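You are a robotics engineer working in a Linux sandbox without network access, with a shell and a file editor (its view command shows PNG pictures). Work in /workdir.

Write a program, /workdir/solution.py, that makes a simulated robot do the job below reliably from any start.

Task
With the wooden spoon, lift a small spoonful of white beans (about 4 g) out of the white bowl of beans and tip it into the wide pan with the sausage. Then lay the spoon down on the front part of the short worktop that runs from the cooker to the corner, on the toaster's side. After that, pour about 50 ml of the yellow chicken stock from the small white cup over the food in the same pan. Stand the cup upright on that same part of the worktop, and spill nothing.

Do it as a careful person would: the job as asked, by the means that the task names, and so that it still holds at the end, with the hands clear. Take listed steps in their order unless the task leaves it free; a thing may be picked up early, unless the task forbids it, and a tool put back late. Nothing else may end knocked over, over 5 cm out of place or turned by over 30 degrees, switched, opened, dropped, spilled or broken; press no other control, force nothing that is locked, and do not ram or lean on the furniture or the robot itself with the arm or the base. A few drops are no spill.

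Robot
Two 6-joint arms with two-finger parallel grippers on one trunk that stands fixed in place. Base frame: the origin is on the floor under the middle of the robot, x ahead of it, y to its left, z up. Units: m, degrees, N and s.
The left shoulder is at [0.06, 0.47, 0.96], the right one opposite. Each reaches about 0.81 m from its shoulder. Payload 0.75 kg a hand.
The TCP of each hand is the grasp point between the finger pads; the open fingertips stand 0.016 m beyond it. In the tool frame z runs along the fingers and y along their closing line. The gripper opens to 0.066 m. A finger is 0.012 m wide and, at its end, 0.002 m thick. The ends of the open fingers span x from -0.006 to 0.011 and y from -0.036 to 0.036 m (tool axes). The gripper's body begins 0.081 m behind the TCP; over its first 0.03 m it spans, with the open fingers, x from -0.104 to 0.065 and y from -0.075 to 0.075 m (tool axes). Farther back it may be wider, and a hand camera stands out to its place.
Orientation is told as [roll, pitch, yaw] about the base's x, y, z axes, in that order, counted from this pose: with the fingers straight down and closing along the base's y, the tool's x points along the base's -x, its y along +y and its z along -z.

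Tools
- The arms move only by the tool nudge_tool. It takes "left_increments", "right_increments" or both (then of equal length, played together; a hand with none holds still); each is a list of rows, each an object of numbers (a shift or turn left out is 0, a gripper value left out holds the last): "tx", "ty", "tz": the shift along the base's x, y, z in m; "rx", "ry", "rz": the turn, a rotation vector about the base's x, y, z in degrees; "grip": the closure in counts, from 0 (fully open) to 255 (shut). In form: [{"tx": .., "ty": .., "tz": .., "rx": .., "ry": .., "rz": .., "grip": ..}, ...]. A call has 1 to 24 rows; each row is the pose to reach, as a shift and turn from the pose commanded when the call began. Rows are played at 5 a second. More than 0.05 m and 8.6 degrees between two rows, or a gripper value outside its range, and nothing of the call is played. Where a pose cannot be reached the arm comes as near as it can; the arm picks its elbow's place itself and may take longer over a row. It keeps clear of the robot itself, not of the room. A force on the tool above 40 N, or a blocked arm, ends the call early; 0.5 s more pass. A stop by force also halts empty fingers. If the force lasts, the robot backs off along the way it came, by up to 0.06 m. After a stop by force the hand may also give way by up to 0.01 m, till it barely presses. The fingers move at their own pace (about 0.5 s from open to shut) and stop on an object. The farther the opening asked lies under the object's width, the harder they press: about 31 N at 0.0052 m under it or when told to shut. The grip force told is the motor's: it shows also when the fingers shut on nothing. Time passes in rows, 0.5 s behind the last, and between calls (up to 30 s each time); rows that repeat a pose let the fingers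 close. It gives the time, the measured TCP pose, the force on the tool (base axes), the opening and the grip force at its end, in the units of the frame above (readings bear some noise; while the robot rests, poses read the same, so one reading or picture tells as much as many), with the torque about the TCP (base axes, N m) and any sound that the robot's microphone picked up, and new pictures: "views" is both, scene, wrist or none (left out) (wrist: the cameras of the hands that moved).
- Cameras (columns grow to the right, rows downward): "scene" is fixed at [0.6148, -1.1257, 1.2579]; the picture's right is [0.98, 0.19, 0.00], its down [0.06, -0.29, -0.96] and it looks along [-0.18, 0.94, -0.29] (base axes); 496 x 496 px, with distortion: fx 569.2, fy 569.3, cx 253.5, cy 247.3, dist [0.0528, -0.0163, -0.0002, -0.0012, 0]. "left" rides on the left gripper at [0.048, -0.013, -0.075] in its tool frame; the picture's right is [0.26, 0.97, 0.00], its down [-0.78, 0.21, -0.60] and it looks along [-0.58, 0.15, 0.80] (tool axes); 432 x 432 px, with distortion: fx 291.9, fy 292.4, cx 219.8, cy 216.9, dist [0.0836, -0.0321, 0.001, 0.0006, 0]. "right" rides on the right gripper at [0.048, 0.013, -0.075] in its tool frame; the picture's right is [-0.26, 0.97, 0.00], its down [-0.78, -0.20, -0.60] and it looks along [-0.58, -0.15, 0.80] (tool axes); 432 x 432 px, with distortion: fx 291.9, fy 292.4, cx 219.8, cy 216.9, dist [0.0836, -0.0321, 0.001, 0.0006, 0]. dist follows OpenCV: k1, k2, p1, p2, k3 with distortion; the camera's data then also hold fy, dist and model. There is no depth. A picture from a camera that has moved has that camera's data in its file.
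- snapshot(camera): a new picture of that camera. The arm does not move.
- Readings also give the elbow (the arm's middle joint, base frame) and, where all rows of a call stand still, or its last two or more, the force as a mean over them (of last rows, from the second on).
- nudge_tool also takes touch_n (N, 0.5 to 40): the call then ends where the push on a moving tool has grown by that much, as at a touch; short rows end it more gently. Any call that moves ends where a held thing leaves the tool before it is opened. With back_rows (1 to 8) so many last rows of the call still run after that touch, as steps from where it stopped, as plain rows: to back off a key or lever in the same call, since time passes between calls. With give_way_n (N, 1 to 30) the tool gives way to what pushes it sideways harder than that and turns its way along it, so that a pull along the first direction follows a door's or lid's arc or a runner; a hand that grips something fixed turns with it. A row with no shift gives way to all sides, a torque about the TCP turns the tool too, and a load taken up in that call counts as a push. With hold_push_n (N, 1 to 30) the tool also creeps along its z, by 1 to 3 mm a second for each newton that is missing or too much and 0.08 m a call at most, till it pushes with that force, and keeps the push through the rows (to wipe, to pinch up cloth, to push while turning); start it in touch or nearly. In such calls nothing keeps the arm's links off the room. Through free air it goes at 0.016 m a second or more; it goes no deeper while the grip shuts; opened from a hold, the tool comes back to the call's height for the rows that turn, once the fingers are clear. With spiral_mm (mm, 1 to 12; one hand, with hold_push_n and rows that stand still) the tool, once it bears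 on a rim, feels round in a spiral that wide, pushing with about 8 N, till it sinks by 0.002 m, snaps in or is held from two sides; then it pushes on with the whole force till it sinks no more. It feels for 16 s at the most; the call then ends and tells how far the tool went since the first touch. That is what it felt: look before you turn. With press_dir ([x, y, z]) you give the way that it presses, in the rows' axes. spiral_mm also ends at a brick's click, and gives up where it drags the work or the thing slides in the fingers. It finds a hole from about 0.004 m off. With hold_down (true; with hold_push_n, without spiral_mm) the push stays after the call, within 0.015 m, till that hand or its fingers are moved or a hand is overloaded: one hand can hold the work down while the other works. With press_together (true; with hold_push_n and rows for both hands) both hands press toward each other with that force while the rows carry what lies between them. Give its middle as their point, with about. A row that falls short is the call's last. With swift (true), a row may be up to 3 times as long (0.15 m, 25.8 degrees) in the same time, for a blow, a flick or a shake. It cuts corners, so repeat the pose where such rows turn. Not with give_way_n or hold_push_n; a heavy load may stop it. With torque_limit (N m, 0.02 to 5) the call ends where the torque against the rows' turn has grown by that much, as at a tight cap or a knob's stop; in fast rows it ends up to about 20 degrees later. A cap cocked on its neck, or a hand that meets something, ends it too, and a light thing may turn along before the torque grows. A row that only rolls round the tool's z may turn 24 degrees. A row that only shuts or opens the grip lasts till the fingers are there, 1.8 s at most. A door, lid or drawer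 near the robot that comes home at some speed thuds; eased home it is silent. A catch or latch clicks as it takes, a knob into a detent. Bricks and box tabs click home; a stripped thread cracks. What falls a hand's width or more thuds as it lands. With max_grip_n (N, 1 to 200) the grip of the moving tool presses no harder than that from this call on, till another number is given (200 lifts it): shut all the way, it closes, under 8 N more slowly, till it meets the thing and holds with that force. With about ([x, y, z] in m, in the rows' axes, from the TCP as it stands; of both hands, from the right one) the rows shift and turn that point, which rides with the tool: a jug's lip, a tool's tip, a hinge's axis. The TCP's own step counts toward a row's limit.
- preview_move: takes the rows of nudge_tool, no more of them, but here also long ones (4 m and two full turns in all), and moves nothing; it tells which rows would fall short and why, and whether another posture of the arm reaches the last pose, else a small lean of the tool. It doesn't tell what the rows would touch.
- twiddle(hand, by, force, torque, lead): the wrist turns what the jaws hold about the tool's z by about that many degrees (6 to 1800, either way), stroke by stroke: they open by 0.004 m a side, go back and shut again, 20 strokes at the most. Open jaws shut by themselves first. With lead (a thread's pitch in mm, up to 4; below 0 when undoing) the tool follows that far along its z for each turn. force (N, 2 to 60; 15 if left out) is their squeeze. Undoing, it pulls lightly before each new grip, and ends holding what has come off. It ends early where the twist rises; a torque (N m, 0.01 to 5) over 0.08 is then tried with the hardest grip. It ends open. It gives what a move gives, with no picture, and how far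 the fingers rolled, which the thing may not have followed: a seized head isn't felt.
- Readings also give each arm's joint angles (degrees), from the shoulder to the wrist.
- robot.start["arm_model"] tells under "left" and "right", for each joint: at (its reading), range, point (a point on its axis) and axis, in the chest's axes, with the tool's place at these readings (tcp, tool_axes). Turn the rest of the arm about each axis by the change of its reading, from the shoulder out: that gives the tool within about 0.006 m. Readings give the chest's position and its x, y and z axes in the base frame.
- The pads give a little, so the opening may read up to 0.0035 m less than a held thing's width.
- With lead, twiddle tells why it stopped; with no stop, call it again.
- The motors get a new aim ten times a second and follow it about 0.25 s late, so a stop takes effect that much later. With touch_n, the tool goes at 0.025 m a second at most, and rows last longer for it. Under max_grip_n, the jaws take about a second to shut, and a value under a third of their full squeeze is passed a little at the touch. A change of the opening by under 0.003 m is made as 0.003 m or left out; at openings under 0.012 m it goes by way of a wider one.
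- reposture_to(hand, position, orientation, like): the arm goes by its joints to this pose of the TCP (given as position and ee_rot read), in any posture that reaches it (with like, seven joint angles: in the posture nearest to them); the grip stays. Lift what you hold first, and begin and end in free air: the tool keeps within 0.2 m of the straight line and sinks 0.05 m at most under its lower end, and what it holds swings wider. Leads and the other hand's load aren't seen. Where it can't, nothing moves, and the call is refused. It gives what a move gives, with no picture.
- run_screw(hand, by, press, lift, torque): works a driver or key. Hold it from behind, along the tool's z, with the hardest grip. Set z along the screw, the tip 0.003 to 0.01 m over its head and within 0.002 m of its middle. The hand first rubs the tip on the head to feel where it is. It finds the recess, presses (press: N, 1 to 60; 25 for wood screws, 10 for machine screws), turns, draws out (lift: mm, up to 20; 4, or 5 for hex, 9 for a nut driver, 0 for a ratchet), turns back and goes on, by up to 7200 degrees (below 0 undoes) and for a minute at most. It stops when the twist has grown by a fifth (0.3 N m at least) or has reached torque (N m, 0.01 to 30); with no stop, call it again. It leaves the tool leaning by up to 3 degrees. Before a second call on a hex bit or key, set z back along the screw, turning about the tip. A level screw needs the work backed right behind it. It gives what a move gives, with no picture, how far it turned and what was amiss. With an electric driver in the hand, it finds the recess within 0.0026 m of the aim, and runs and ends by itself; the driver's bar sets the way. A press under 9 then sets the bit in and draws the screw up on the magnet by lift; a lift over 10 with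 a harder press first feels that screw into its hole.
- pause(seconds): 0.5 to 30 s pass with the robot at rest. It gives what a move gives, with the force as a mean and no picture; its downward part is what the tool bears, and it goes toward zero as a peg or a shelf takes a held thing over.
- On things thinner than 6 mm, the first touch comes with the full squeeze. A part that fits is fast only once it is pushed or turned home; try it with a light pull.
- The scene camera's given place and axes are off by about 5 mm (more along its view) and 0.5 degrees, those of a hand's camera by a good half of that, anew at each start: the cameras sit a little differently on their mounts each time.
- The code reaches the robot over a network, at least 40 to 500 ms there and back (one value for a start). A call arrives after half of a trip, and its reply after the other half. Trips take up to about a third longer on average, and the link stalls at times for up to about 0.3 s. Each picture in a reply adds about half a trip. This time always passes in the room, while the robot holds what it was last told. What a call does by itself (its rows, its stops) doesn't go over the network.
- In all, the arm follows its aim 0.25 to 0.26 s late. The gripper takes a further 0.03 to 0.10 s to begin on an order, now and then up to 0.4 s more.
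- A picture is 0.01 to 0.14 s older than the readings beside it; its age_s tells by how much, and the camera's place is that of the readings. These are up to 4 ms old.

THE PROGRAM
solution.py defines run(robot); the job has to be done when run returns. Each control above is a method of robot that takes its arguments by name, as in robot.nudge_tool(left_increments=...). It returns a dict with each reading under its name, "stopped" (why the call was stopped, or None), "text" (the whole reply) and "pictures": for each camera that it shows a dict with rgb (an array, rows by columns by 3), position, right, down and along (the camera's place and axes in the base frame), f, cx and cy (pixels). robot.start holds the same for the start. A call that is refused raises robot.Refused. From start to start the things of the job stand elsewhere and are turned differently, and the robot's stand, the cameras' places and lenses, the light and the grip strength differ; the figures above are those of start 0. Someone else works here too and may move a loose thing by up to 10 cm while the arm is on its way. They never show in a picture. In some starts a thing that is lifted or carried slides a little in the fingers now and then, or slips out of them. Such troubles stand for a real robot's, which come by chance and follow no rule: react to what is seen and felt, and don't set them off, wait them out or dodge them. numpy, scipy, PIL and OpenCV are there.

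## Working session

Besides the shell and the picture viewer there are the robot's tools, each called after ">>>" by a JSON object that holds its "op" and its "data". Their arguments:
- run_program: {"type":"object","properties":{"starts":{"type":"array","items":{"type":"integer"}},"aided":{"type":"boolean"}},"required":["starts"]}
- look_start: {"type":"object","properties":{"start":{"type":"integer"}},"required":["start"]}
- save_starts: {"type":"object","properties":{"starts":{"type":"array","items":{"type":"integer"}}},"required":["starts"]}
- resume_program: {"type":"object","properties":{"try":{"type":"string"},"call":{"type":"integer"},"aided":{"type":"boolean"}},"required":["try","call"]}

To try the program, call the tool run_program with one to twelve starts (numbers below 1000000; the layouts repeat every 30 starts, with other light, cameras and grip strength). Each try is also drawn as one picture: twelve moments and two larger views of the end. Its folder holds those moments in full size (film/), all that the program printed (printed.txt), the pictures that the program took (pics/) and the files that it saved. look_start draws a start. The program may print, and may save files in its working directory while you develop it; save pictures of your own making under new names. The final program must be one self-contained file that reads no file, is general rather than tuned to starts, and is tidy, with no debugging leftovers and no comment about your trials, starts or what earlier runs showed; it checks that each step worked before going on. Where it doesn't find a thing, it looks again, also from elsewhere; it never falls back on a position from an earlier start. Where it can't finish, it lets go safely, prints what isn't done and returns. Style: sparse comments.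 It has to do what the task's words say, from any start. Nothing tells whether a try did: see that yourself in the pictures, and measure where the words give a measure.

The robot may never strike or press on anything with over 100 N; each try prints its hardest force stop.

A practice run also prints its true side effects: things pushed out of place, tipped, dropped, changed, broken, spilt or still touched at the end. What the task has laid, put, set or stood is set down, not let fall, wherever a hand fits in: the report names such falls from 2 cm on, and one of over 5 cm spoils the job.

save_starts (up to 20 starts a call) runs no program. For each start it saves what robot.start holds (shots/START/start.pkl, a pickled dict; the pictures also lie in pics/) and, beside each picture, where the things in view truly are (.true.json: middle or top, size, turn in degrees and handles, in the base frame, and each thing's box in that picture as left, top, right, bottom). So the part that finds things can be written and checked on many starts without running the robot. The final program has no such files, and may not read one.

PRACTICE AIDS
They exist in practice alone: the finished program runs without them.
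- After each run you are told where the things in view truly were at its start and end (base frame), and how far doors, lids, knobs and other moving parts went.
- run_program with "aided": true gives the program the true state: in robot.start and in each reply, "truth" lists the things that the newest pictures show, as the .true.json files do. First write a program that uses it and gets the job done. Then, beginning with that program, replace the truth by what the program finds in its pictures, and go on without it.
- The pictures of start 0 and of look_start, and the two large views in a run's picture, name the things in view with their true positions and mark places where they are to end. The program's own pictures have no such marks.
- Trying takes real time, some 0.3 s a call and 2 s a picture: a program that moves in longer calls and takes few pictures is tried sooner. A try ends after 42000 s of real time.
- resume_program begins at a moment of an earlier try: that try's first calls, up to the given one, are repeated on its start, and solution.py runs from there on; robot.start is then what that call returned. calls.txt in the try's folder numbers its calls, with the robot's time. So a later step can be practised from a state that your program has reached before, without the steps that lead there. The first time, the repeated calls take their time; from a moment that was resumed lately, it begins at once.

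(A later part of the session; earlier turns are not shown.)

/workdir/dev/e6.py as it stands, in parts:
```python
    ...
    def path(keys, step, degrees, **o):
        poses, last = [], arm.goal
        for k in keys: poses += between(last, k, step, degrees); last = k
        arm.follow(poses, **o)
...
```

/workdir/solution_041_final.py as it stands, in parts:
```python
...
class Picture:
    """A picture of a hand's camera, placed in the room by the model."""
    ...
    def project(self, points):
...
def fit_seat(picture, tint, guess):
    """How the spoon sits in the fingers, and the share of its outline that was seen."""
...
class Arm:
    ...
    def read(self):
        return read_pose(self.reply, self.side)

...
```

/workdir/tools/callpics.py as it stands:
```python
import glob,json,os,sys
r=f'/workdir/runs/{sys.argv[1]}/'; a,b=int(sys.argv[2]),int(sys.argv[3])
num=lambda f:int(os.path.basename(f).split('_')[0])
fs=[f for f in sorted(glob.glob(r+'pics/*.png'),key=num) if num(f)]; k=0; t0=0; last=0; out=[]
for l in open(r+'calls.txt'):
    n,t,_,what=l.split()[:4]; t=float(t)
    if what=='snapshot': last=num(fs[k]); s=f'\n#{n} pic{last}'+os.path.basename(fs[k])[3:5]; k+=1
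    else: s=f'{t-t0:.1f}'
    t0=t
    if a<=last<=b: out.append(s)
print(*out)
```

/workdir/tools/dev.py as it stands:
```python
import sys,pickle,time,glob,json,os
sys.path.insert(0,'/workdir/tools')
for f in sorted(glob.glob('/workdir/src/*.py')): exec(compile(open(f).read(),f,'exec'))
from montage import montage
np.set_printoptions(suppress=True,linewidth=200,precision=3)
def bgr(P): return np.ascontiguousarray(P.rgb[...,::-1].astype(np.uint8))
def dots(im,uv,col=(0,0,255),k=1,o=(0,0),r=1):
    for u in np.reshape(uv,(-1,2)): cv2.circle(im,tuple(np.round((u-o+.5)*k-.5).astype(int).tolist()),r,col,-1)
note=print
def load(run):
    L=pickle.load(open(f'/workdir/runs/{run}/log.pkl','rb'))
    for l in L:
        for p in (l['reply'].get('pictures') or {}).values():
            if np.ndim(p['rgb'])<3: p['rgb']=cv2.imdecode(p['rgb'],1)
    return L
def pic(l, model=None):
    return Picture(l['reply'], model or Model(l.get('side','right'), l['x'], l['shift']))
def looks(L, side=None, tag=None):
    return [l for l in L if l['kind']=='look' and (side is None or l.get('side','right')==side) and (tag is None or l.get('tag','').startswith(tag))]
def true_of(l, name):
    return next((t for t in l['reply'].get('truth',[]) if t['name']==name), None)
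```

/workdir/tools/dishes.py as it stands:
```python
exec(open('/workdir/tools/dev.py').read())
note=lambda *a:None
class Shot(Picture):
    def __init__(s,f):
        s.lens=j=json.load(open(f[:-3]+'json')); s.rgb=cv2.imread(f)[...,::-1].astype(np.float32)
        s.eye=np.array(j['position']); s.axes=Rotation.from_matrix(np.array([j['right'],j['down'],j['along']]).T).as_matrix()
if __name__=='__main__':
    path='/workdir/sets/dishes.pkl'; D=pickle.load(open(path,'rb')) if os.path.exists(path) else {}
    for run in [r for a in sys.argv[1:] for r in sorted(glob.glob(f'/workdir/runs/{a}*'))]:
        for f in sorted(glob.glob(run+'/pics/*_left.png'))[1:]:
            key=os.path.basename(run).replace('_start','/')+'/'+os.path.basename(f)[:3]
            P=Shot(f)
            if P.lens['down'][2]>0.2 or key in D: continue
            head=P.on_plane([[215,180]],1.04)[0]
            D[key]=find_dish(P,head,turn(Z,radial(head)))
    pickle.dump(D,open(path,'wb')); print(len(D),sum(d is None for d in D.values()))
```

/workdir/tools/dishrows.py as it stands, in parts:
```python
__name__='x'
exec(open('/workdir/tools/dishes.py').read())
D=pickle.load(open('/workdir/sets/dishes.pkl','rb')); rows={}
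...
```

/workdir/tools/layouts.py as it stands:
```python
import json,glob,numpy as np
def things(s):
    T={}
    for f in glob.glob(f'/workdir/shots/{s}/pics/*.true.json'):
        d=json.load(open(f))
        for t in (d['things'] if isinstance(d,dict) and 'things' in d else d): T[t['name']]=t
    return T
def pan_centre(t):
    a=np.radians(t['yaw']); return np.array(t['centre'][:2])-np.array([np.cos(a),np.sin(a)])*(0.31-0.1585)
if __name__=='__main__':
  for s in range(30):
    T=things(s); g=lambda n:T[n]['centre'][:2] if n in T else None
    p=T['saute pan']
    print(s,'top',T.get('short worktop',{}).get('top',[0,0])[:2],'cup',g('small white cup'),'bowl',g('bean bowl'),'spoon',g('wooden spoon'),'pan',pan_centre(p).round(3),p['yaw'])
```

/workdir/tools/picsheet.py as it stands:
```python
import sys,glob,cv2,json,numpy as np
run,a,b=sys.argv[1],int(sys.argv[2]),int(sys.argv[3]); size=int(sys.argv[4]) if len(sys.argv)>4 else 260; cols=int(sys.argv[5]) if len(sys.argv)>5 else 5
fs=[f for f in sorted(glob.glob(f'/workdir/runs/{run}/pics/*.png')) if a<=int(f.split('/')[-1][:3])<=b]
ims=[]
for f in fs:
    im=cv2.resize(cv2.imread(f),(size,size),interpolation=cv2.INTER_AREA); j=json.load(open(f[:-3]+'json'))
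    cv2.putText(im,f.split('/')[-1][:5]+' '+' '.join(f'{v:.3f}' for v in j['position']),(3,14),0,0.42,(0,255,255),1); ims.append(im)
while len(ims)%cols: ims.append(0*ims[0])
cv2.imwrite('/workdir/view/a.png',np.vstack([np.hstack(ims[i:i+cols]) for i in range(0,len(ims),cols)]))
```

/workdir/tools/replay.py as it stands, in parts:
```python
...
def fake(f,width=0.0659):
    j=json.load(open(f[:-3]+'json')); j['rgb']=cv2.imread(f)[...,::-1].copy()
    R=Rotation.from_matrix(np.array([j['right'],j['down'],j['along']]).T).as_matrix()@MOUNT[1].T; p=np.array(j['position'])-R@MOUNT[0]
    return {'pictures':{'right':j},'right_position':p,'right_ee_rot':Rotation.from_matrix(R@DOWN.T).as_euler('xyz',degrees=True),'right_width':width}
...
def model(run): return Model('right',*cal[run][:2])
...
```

View /workdir/view/a.png

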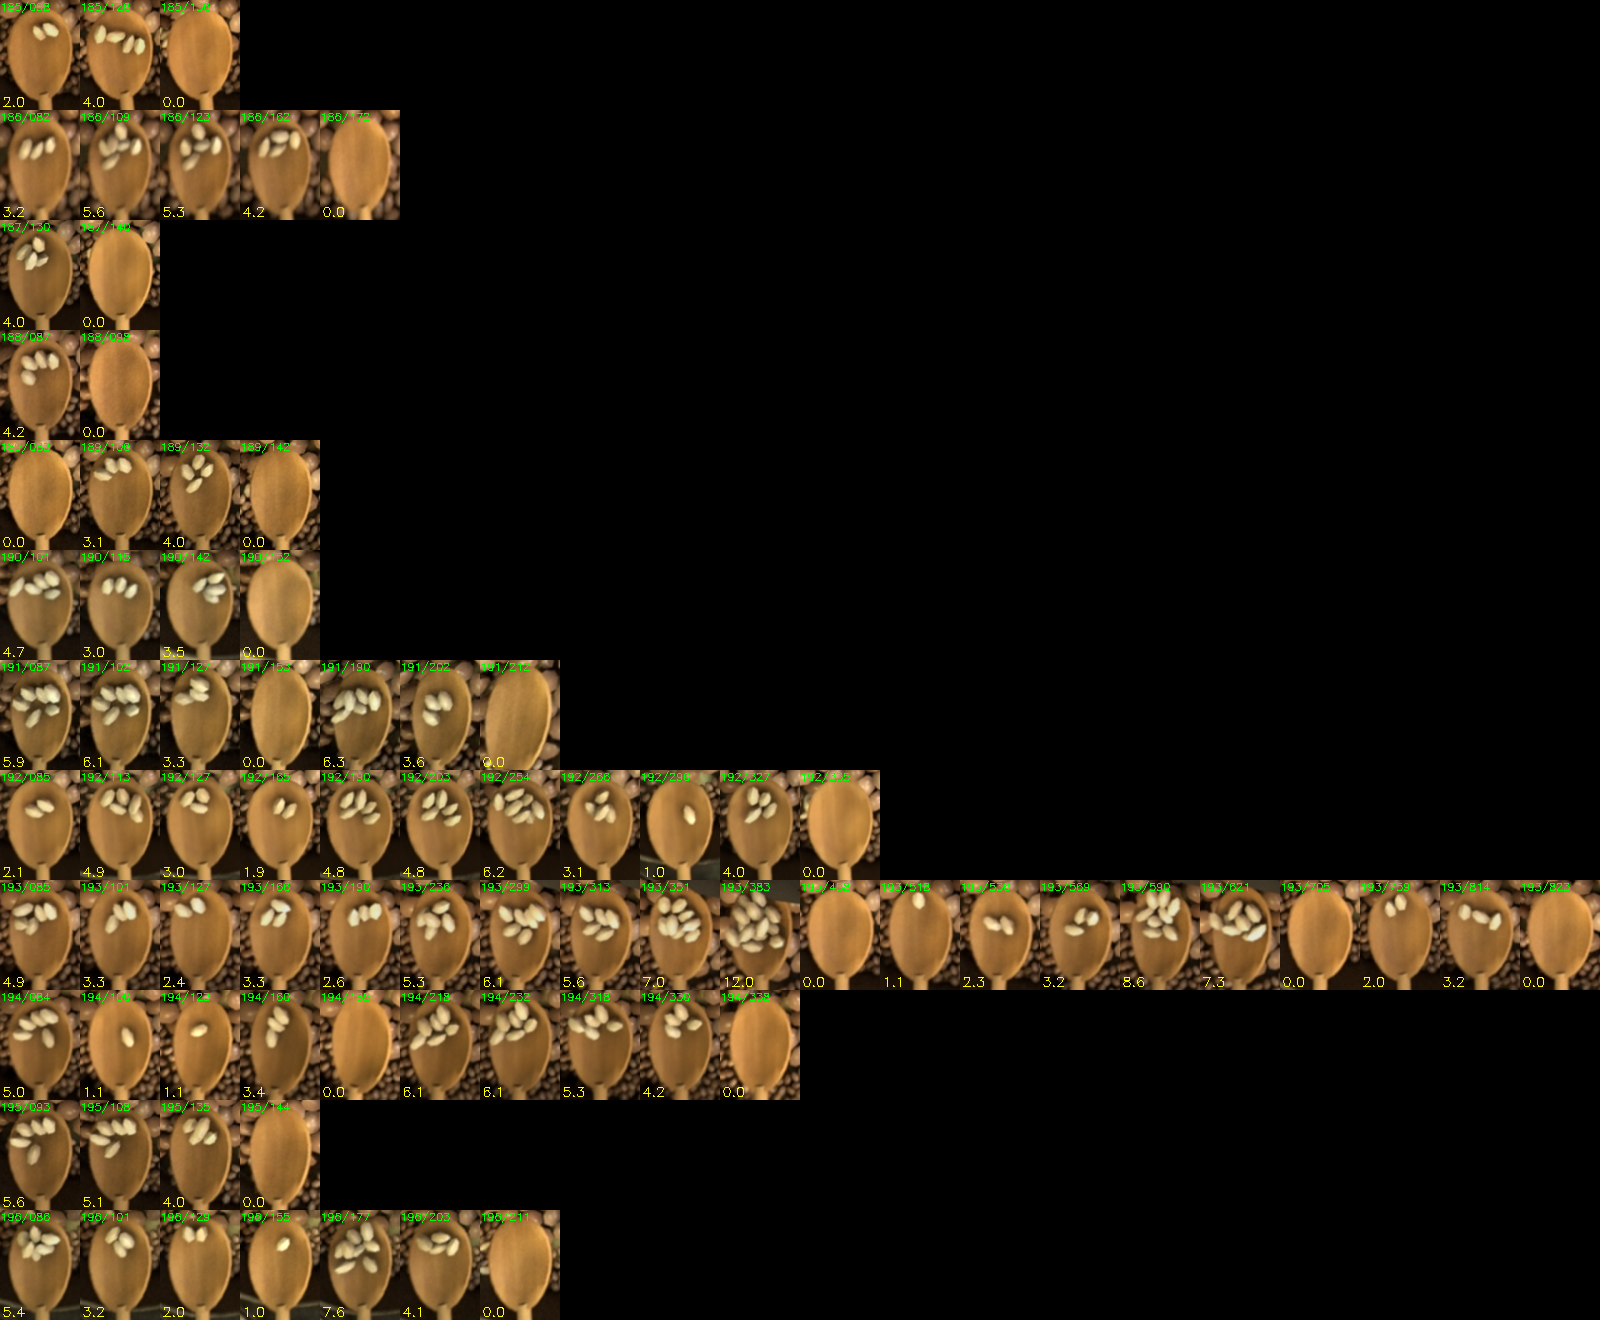

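```bash
cd /workdir && python3 tools/picsheet.py 041_start193 368 473 260 6
```

```text
(no output)
```

View /workdir/view/a.png

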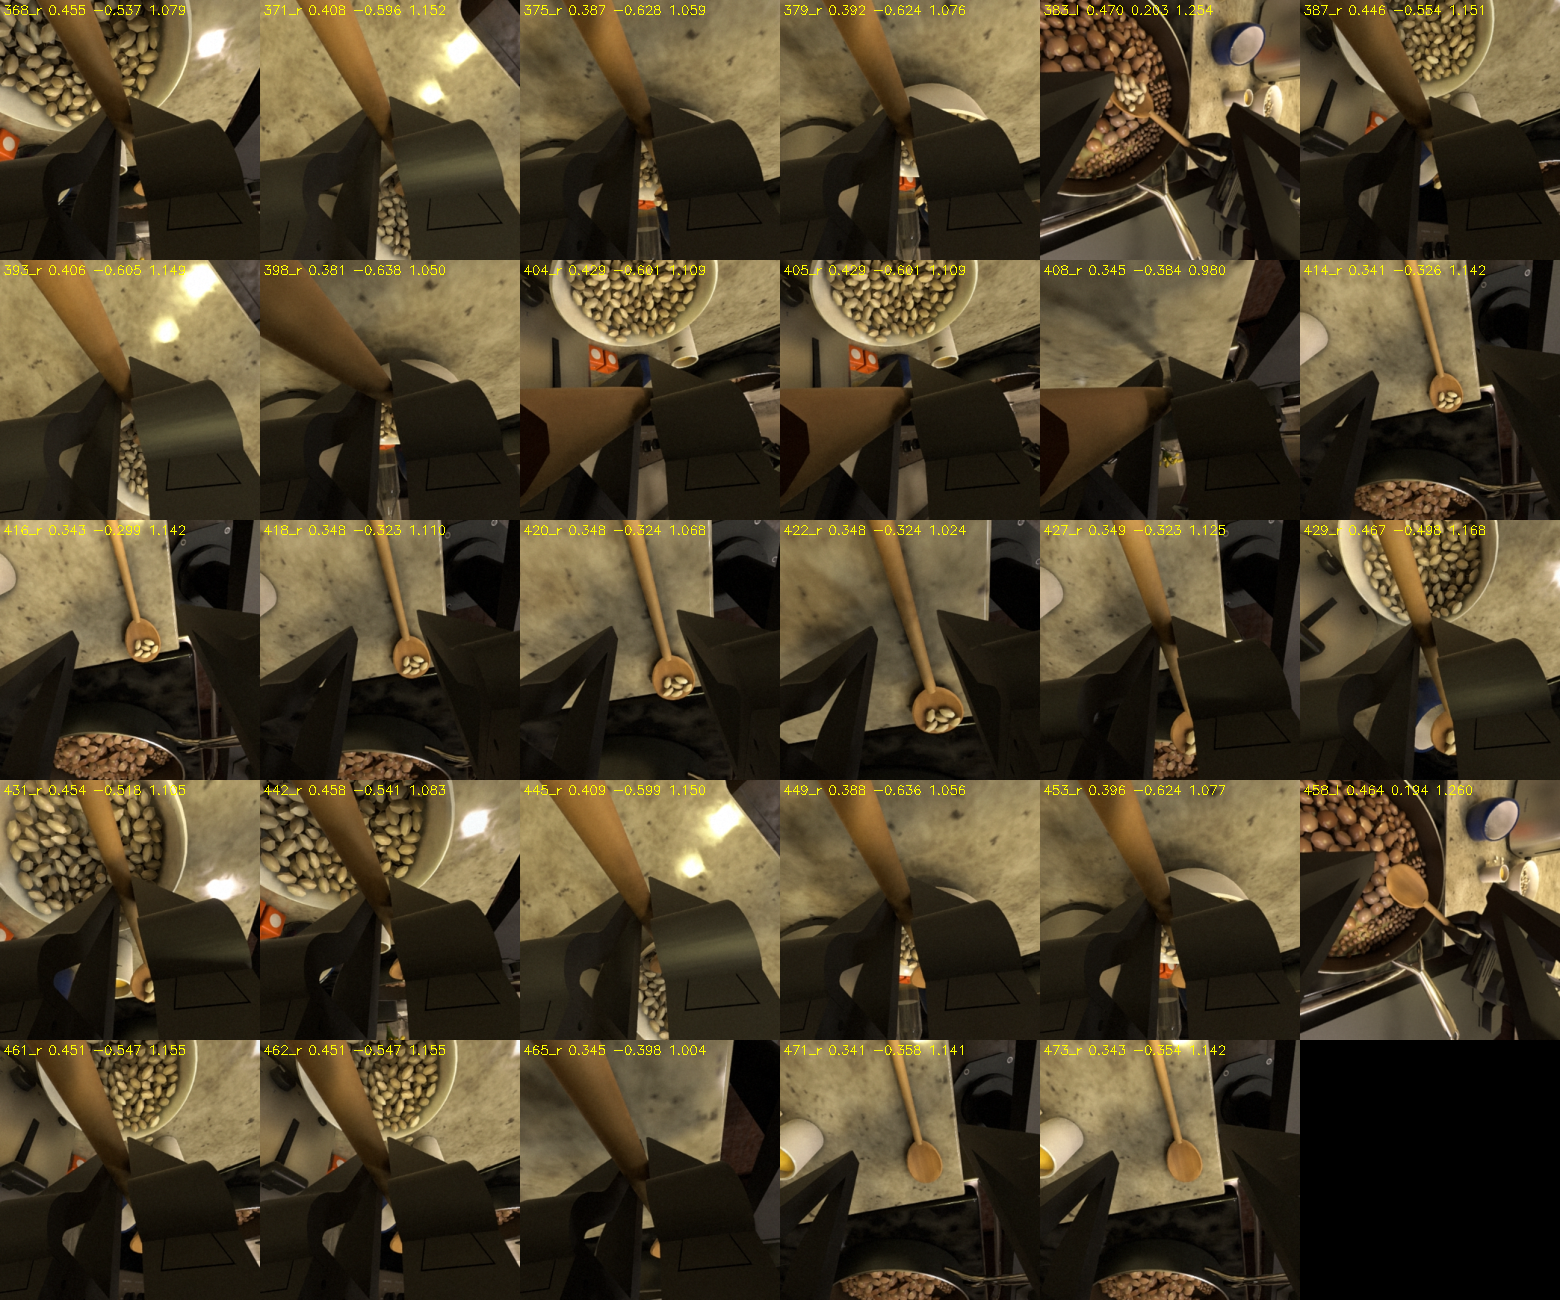

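```bash
cd /workdir && OMP_NUM_THREADS=1 python3 tools/replay.py 041 && cat > tools/seats.py <<'E'
__name__='x'
exec(open('/workdir/tools/replay.py').read())
cv2.setNumThreads(1)
run=sys.argv[1]; a,b=int(sys.argv[2]),int(sys.argv[3]); m=model(run); t=cal[run][2]; out=[]
for f in sorted(glob.glob(f'/workdir/runs/{run}/pics/*.png')):
    n=int(os.path.basename(f)[:3])
    if not a<=n<=b: continue
    if 'left' in f: out.append(f'{n}L\n'); continue
    P=Picture(fake(f,0.0062),m)
    if P.rgb[330:400,200:260].mean()>200: continue
    s,g=fit_seat(P,t,np.array([0.11,0,0,20,0,0.]))
    lean=np.degrees(np.arccos(-P.hand[1][2,2]))
    out.append(f'{n}:h{lean:.0f}/a{s[3]:.0f}'+(f'd{s[2]*1000:.0f}')+(f'g{g*10:.0f}' if g<0.7 else ''))
print(*out)
E
OMP_NUM_THREADS=1 python3 tools/seats.py 041_start193 49 824; python3 tools/picsheet.py 041_start193 621 709 260 6
```

```text
49:h0/a-8d3g5 51:h0/a-10d2g4 54:h1/a-9d3g5 63:h20/a20d-2 67:h25/a24d-5 73:h20/a23d-5 78:h23/a24d-6 85L
 89:h24/a26d-5 96:h23/a28d-6 101L
 105:h28/a28d-6 113:h18/a34d-7 118:h30/a33d-7 123:h33/a33d-7 127L
 132:h33/a35d-5g6 138:h33/a36d-10 150:h20/a21d1 153:h25/a26d1 158:h21/a25d-1 162:h24/a27d0 166L
 170:h25/a26d-1 177:h21/a27d-1 182:h21/a25d-1 187:h24/a25d-1 190L
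 194:h25/a26d-1 201:h21/a26d-2 205:h21/a35d-3 211:h34/a37d-1 213:h39/a38d-6 220:h20/a21d-1 224:h25/a19d-3 228:h17/a30d-3 232:h28/a30d-3 236L
 239:h28/a36d-5 245:h34/a38d-6 256:h20/a22d0 260:h26/a19d-3 265:h16/a39d-5 268:h38/a49d-5 274:h48/a50d-9g7 283:h20/a19d-3 286:h26/a23d-3 290:h15/a20d-3 295:h18/a20d-3 299L
 303:h19/a21d-3 308:h18/a22d-3 313L
 317:h22/a32d-6 322:h31/a32d-6 334:h20/a20d-1 337:h26/a24d-2 342:h19/a35d-4 346:h33/a35d-5 351L
 355:h33/a49d-4g6 360:h49/a18d-9g3 368:h20/a21d-4 371:h26/a21d-4 375:h16/a17d-5g7 379:h19/a19d-4 383L
 387:h19/a27d-5 393:h19/a25d-7 398:h23/a40d-9g7 404:h39/a42d-1g5 405:h39/a42d-2g4 408:h39/a41d-2g3 414:h2/a-4d-5g2 416:h3/a26d-6g2 418:h0/a29d-3g1 420:h0/a24d2g1 422:h0/a17d-1g2 427:h0/a-7d3g6 429:h1/a-9d1g5 431:h1/a12d-6g3 442:h20/a20d-7 445:h24/a24d-8 449:h18/a17d-7 453:h16/a18d-6 458L
 461:h16/a19d-12 462:h16/a18d-12 465:h17/a23d-10g3 471:h2/a26d1g2 473:h3/a17d3g1 475:h0/a24d-2g2 477:h0/a5d-4g2 479:h0/a15d3g2 486:h1/a-8d3g6 488:h1/a-7d3g5 491:h1/a-9d2g6 502:h20/a21d-6 505:h25/a20d-6 510:h17/a17d-6 514:h16/a17d-6 518L
 521:h16/a21d-6 524:h24/a21d-6 529:h18/a17d-7 533:h17/a19d-6 536L
 540:h17/a18d-9 545:h16/a29d-7g4 553:h20/a21d-3 556:h24/a22d-3 560:h18/a27d-4 564:h24/a27d-4 569L
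 572:h25/a26d-4 578:h20/a26d-5 582:h22/a33d-7 586:h32/a33d-7 590L
 593:h32/a37d-6 598:h37/a35d-6 605:h20/a21d-3 608:h24/a24d-4 613:h18/a34d-7 617:h31/a34d-7 621L
 624:h32/a41d-6g6 629:h39/a38d-10 637:h20/a22d-3g7 640:h24/a21d-3 645:h18/a36d-6 651:h34/a39d-3 652:h34/a39d-3g7 655:h39/a37d-8 661:h2/a37d3g2 663:h3/a31d0g2 665:h0/a19d-4g2 667:h0/a10d-6g2 669:h0/a17d3g2 674:h0/a-9d3 676:h1/a-9d2g4 678:h1/a11d-5g2 688:h20/a20d-7 691:h25/a21d-7 697:h17/a16d-7 701:h15/a16d-7 705L
 708:h15/a19d-13 709:h15/a28d-1g4 712:h16/a18d-13 718:h3/a18d-5g2 720:h3/a22d-2g1 722:h0/a22d2g1 724:h0/a17d-8g1 726:h0/a17d2g2 731:h0/a12d-7g2 733:h1/a12d-8g3 735:h0/a13d-5g3 743:h20/a21d-1 746:h24/a21d-3 751:h18/a19d-2 755:h18/a18d-3 759L
 762:h19/a28d-6 768:h18/a28d-7 774:h24/a31d-7 778:h30/a34d-8 784:h34/a36d-7 786:h37/a37d-10 797:h20/a20d-0 800:h26/a21d-0 805:h16/a21d-2 809:h19/a24d-0 814L
 817L
 823L
 824:h24/a22d-3g6
```

View /workdir/view/a.png

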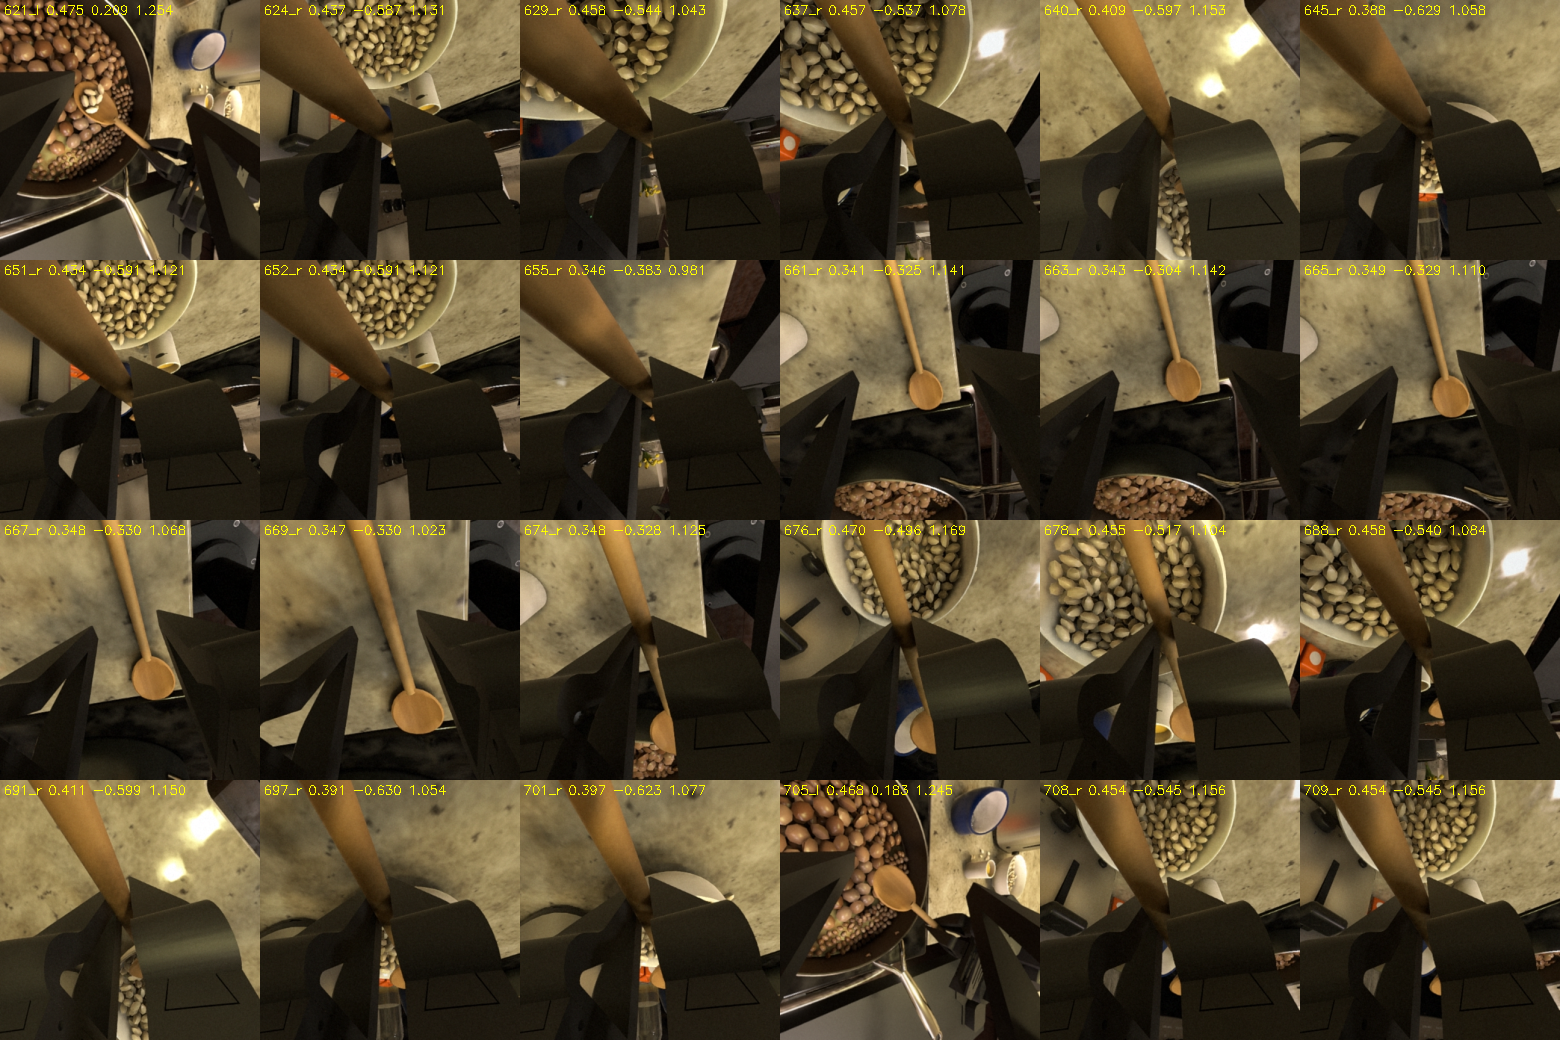

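```bash
cd /workdir && cat > tools/leftcrops.py <<'E'
__name__='x'
exec(open('/workdir/tools/dishes.py').read())
run=sys.argv[1]; c=np.array(eval(sys.argv[2])); ims=[]
for f in sorted(glob.glob(f'/workdir/runs/{run}/pics/*_left.png'))[2:]:
    P=Shot(f)
    if P.lens['down'][2]>0.2: continue
    u=P.project(c); im=cv2.resize(cv2.getRectSubPix(bgr(P),(90,90),(float(u[0]),float(u[1]))),(300,300),interpolation=cv2.INTER_CUBIC)
    cv2.putText(im,os.path.basename(f)[:3],(2,14),0,.5,(0,255,255),1); ims.append(im)
while len(ims)%5: ims.append(0*ims[0])
cv2.imwrite('/workdir/view/a.png',np.vstack([np.hstack(ims[i:i+5]) for i in range(0,len(ims),5)]))
E
python3 tools/leftcrops.py 041_start193 '[0.52,-0.36,0.92]'
```

```text
(no output)
```

View /workdir/view/a.png

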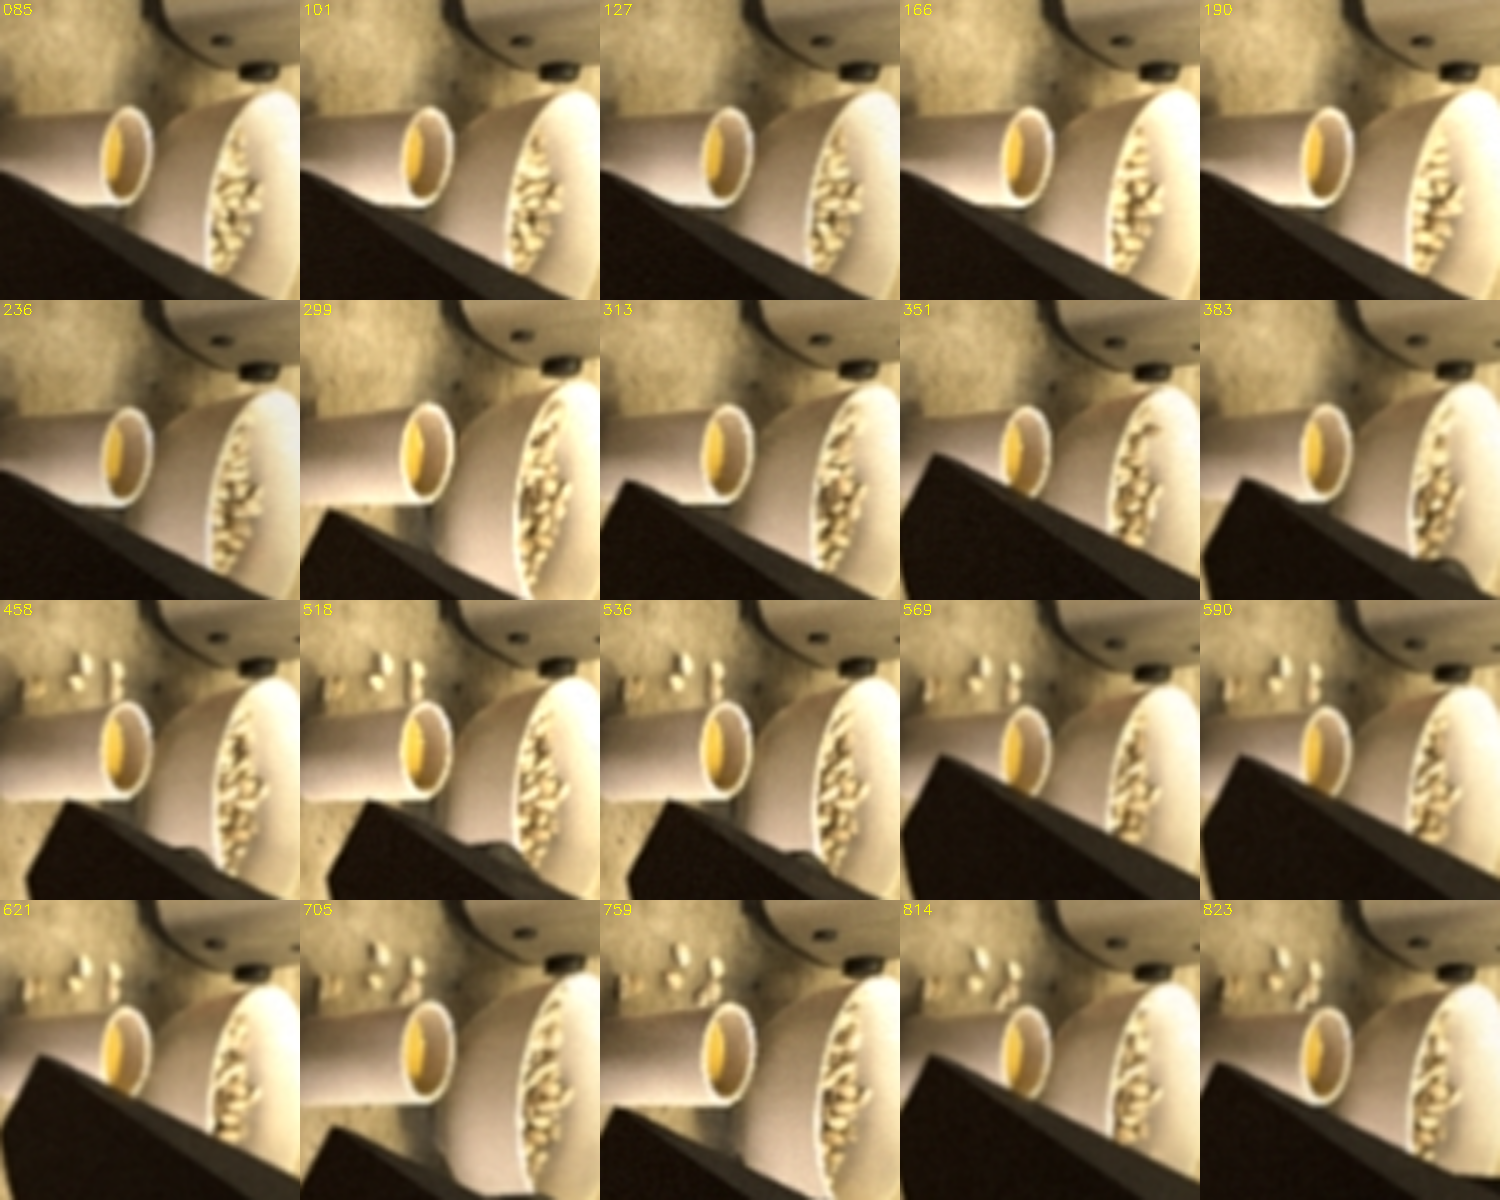

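```bash
cd /workdir && python3 - <<'E'
import cv2,numpy as np
r='runs/041_start193/pics/'
fs=['844_right','881_right','838_left','022_left','299_left','705_left']
ims=[cv2.resize(cv2.imread(r+f+'.png'),(520,520),interpolation=cv2.INTER_CUBIC) for f in fs]
cv2.imwrite('view/a.png',np.vstack([np.hstack(ims[:3]),np.hstack(ims[3:])]))
E
```

```text
(no output)
```

View /workdir/view/a.png

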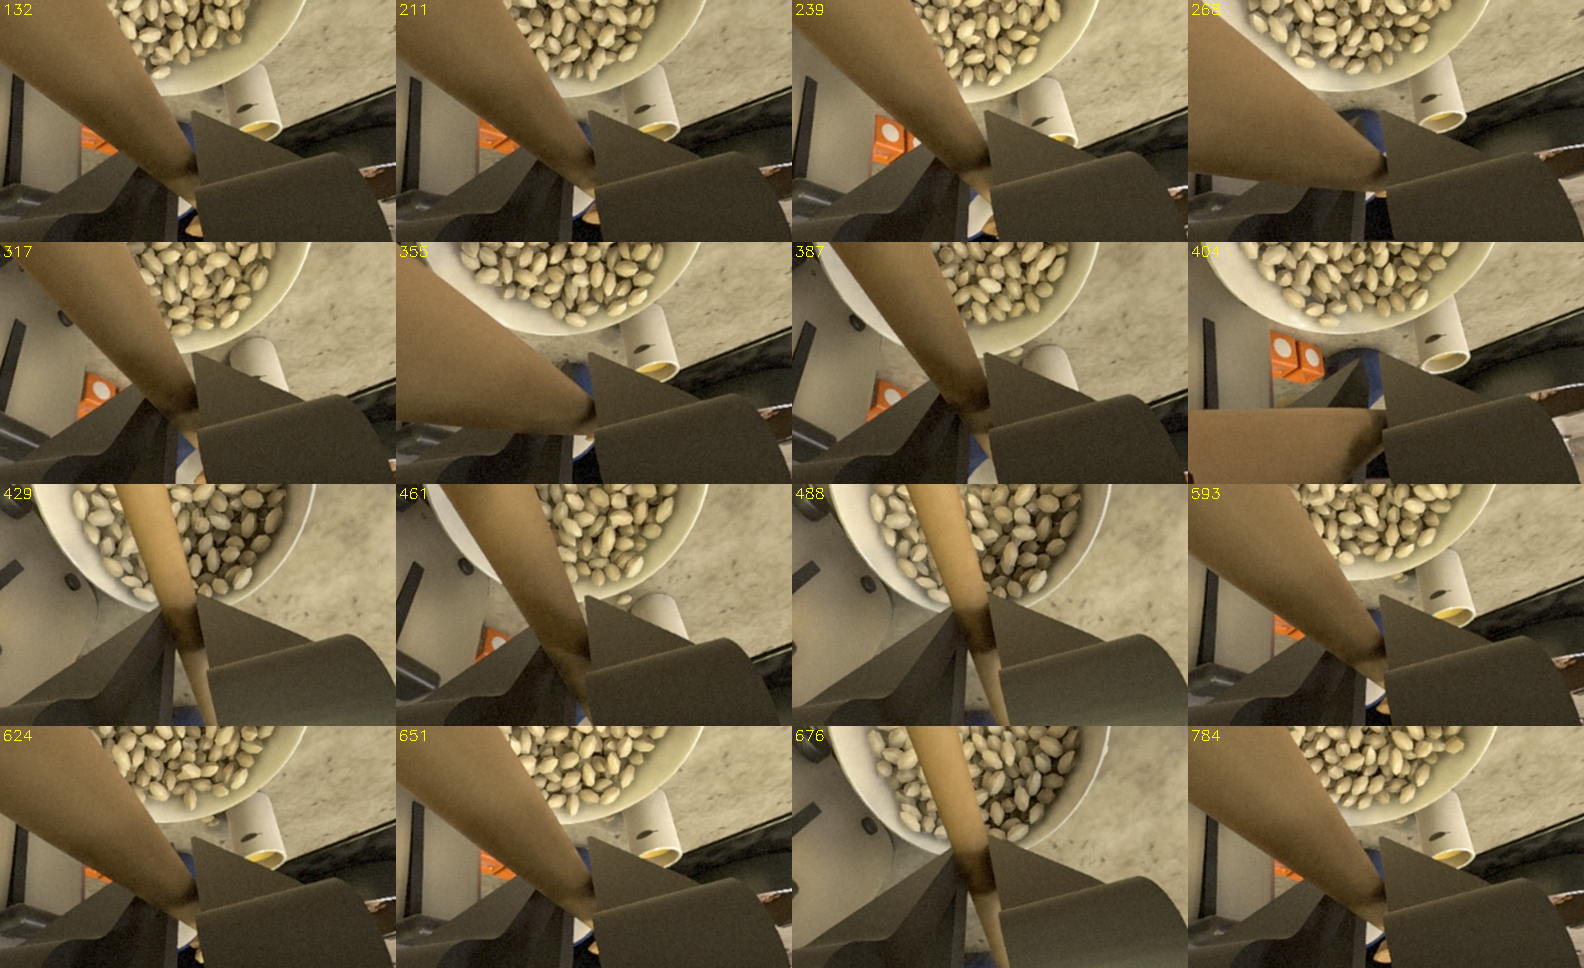

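```bash
cd /workdir && python3 - <<'E'
import cv2,numpy as np
r='runs/041_start193/pics/'
fs=[132,211,239,268,317,355,387,404,429,461,488,593,624,651,676,784]
ims=[]
for f in fs:
    im=cv2.imread(r+'%03d_right.png'%f)[60:280,40:400]; im=(255*(im/255)**0.7).astype(np.uint8)
    im=cv2.resize(im,(396,242),interpolation=cv2.INTER_CUBIC); cv2.putText(im,str(f),(2,14),0,.5,(0,255,255),1); ims.append(im)
cv2.imwrite('view/a.png',np.vstack([np.hstack(ims[i:i+4]) for i in range(0,16,4)]))
E
```

```text
(no output)
```

View /workdir/view/a.png

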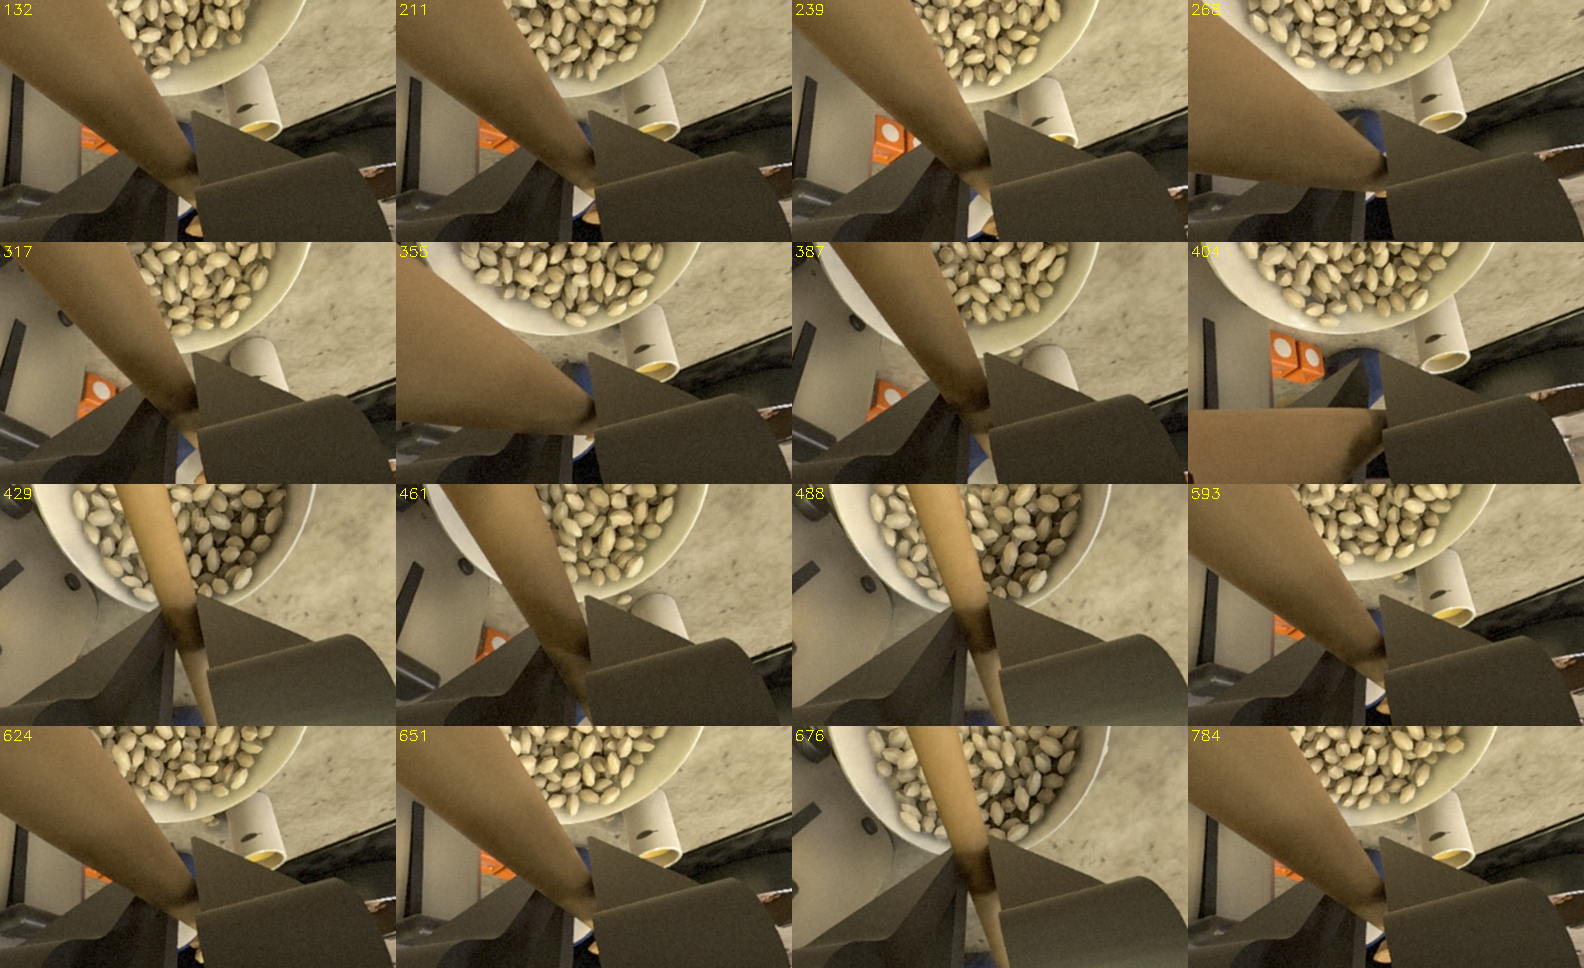

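```bash
cd /workdir && OMP_NUM_THREADS=1 python3 tools/seats.py 041_start187 44 140; python3 tools/callpics.py 041_start187 20 135 | tr '\n' ' '; python3 - <<'E'
import cv2,numpy as np,glob,json,os
fs=['runs/041_start193/pics/%03d_right.png'%k for k in (265,268,274,355,360,368)]+[f for f in sorted(glob.glob('runs/041_start187/pics/*_right.png')) if 23<=int(os.path.basename(f)[:3])<=130]
ims=[]
for f in fs:
    im=cv2.resize(cv2.imread(f),(225,225),interpolation=cv2.INTER_AREA); j=json.load(open(f[:-3]+'json'))
    cv2.putText(im,f.split('/')[-1][:3]+' '+' '.join(f'{v:.3f}' for v in j['position']),(3,14),0,0.42,(0,255,255),1); ims.append(im)
while len(ims)%6: ims.append(0*ims[0])
cv2.imwrite('/workdir/view/a.png',np.vstack([np.hstack(ims[i:i+6]) for i in range(0,len(ims),6)]))
E
```

```text
45:h3/a2d-11g1 47:h3/a39d2g2 51:h1/a28d-6g2 53:h0/a1d-2g1 56:h1/a21d3g2 62:h0/a-8d-9g2 65:h0/a-9d-7g2 67:h0/a35d5g1 68:h0/a36d3g1 72:h0/a-10d7g7 79:h3/a43d-5g2 81:h3/a48d-8g2 84:h0/a29d-5g1 86:h0/a2d-7g1 88:h0/a17d8g5 94:h0/a0d7 97:h1/a0d8 99:h0/a1d7 110:h20/a20d-3 114:h26/a20d-3 119:h17/a16d-4g7 124:h15/a17d-3 130L
 132L
 140L

 #18 pic21_l 3.0  #20 pic24_r 0.8  #22 pic26_r 2.2  #24 pic28_r 2.1  #26 pic31_r 0.8  #28 pic33_r 1.1 0.7  #31 pic36_r 1.1 0.7  #34 pic39_r 1.0  #36 pic42_r 1.6 1.3  #39 pic45_r 1.0  #41 pic47_r 1.0 0.7  #44 pic51_r 1.0  #46 pic53_r 1.0 0.7  #49 pic56_r 1.0 1.0 1.3 2.4  #54 pic62_r 2.7  #56 pic65_r 2.0  #58 pic67_r  #59 pic68_r 3.7 1.4  #62 pic72_r 1.3 1.0 3.1 2.0 0.9  #68 pic79_r 0.8  #70 pic81_r 1.5  #72 pic84_r 1.1  #74 pic86_r 1.0  #76 pic88_r 1.0 1.1 1.3 2.4  #81 pic94_r 3.1  #83 pic97_r 2.1  #85 pic99_r 1.1 0.9 1.2 1.7 0.8 0.8 1.1 1.4  #94 pic110_r 2.5 2.6  #97 pic114_r 0.9 5.3 1.2  #101 pic119_r 2.9 2.0 2.3  #105 pic124_r 4.7 5.4 4.8  #109 pic130_l 4.8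  #111 pic132_l 5.9 1.0 3.5 4.6 1.2 
```

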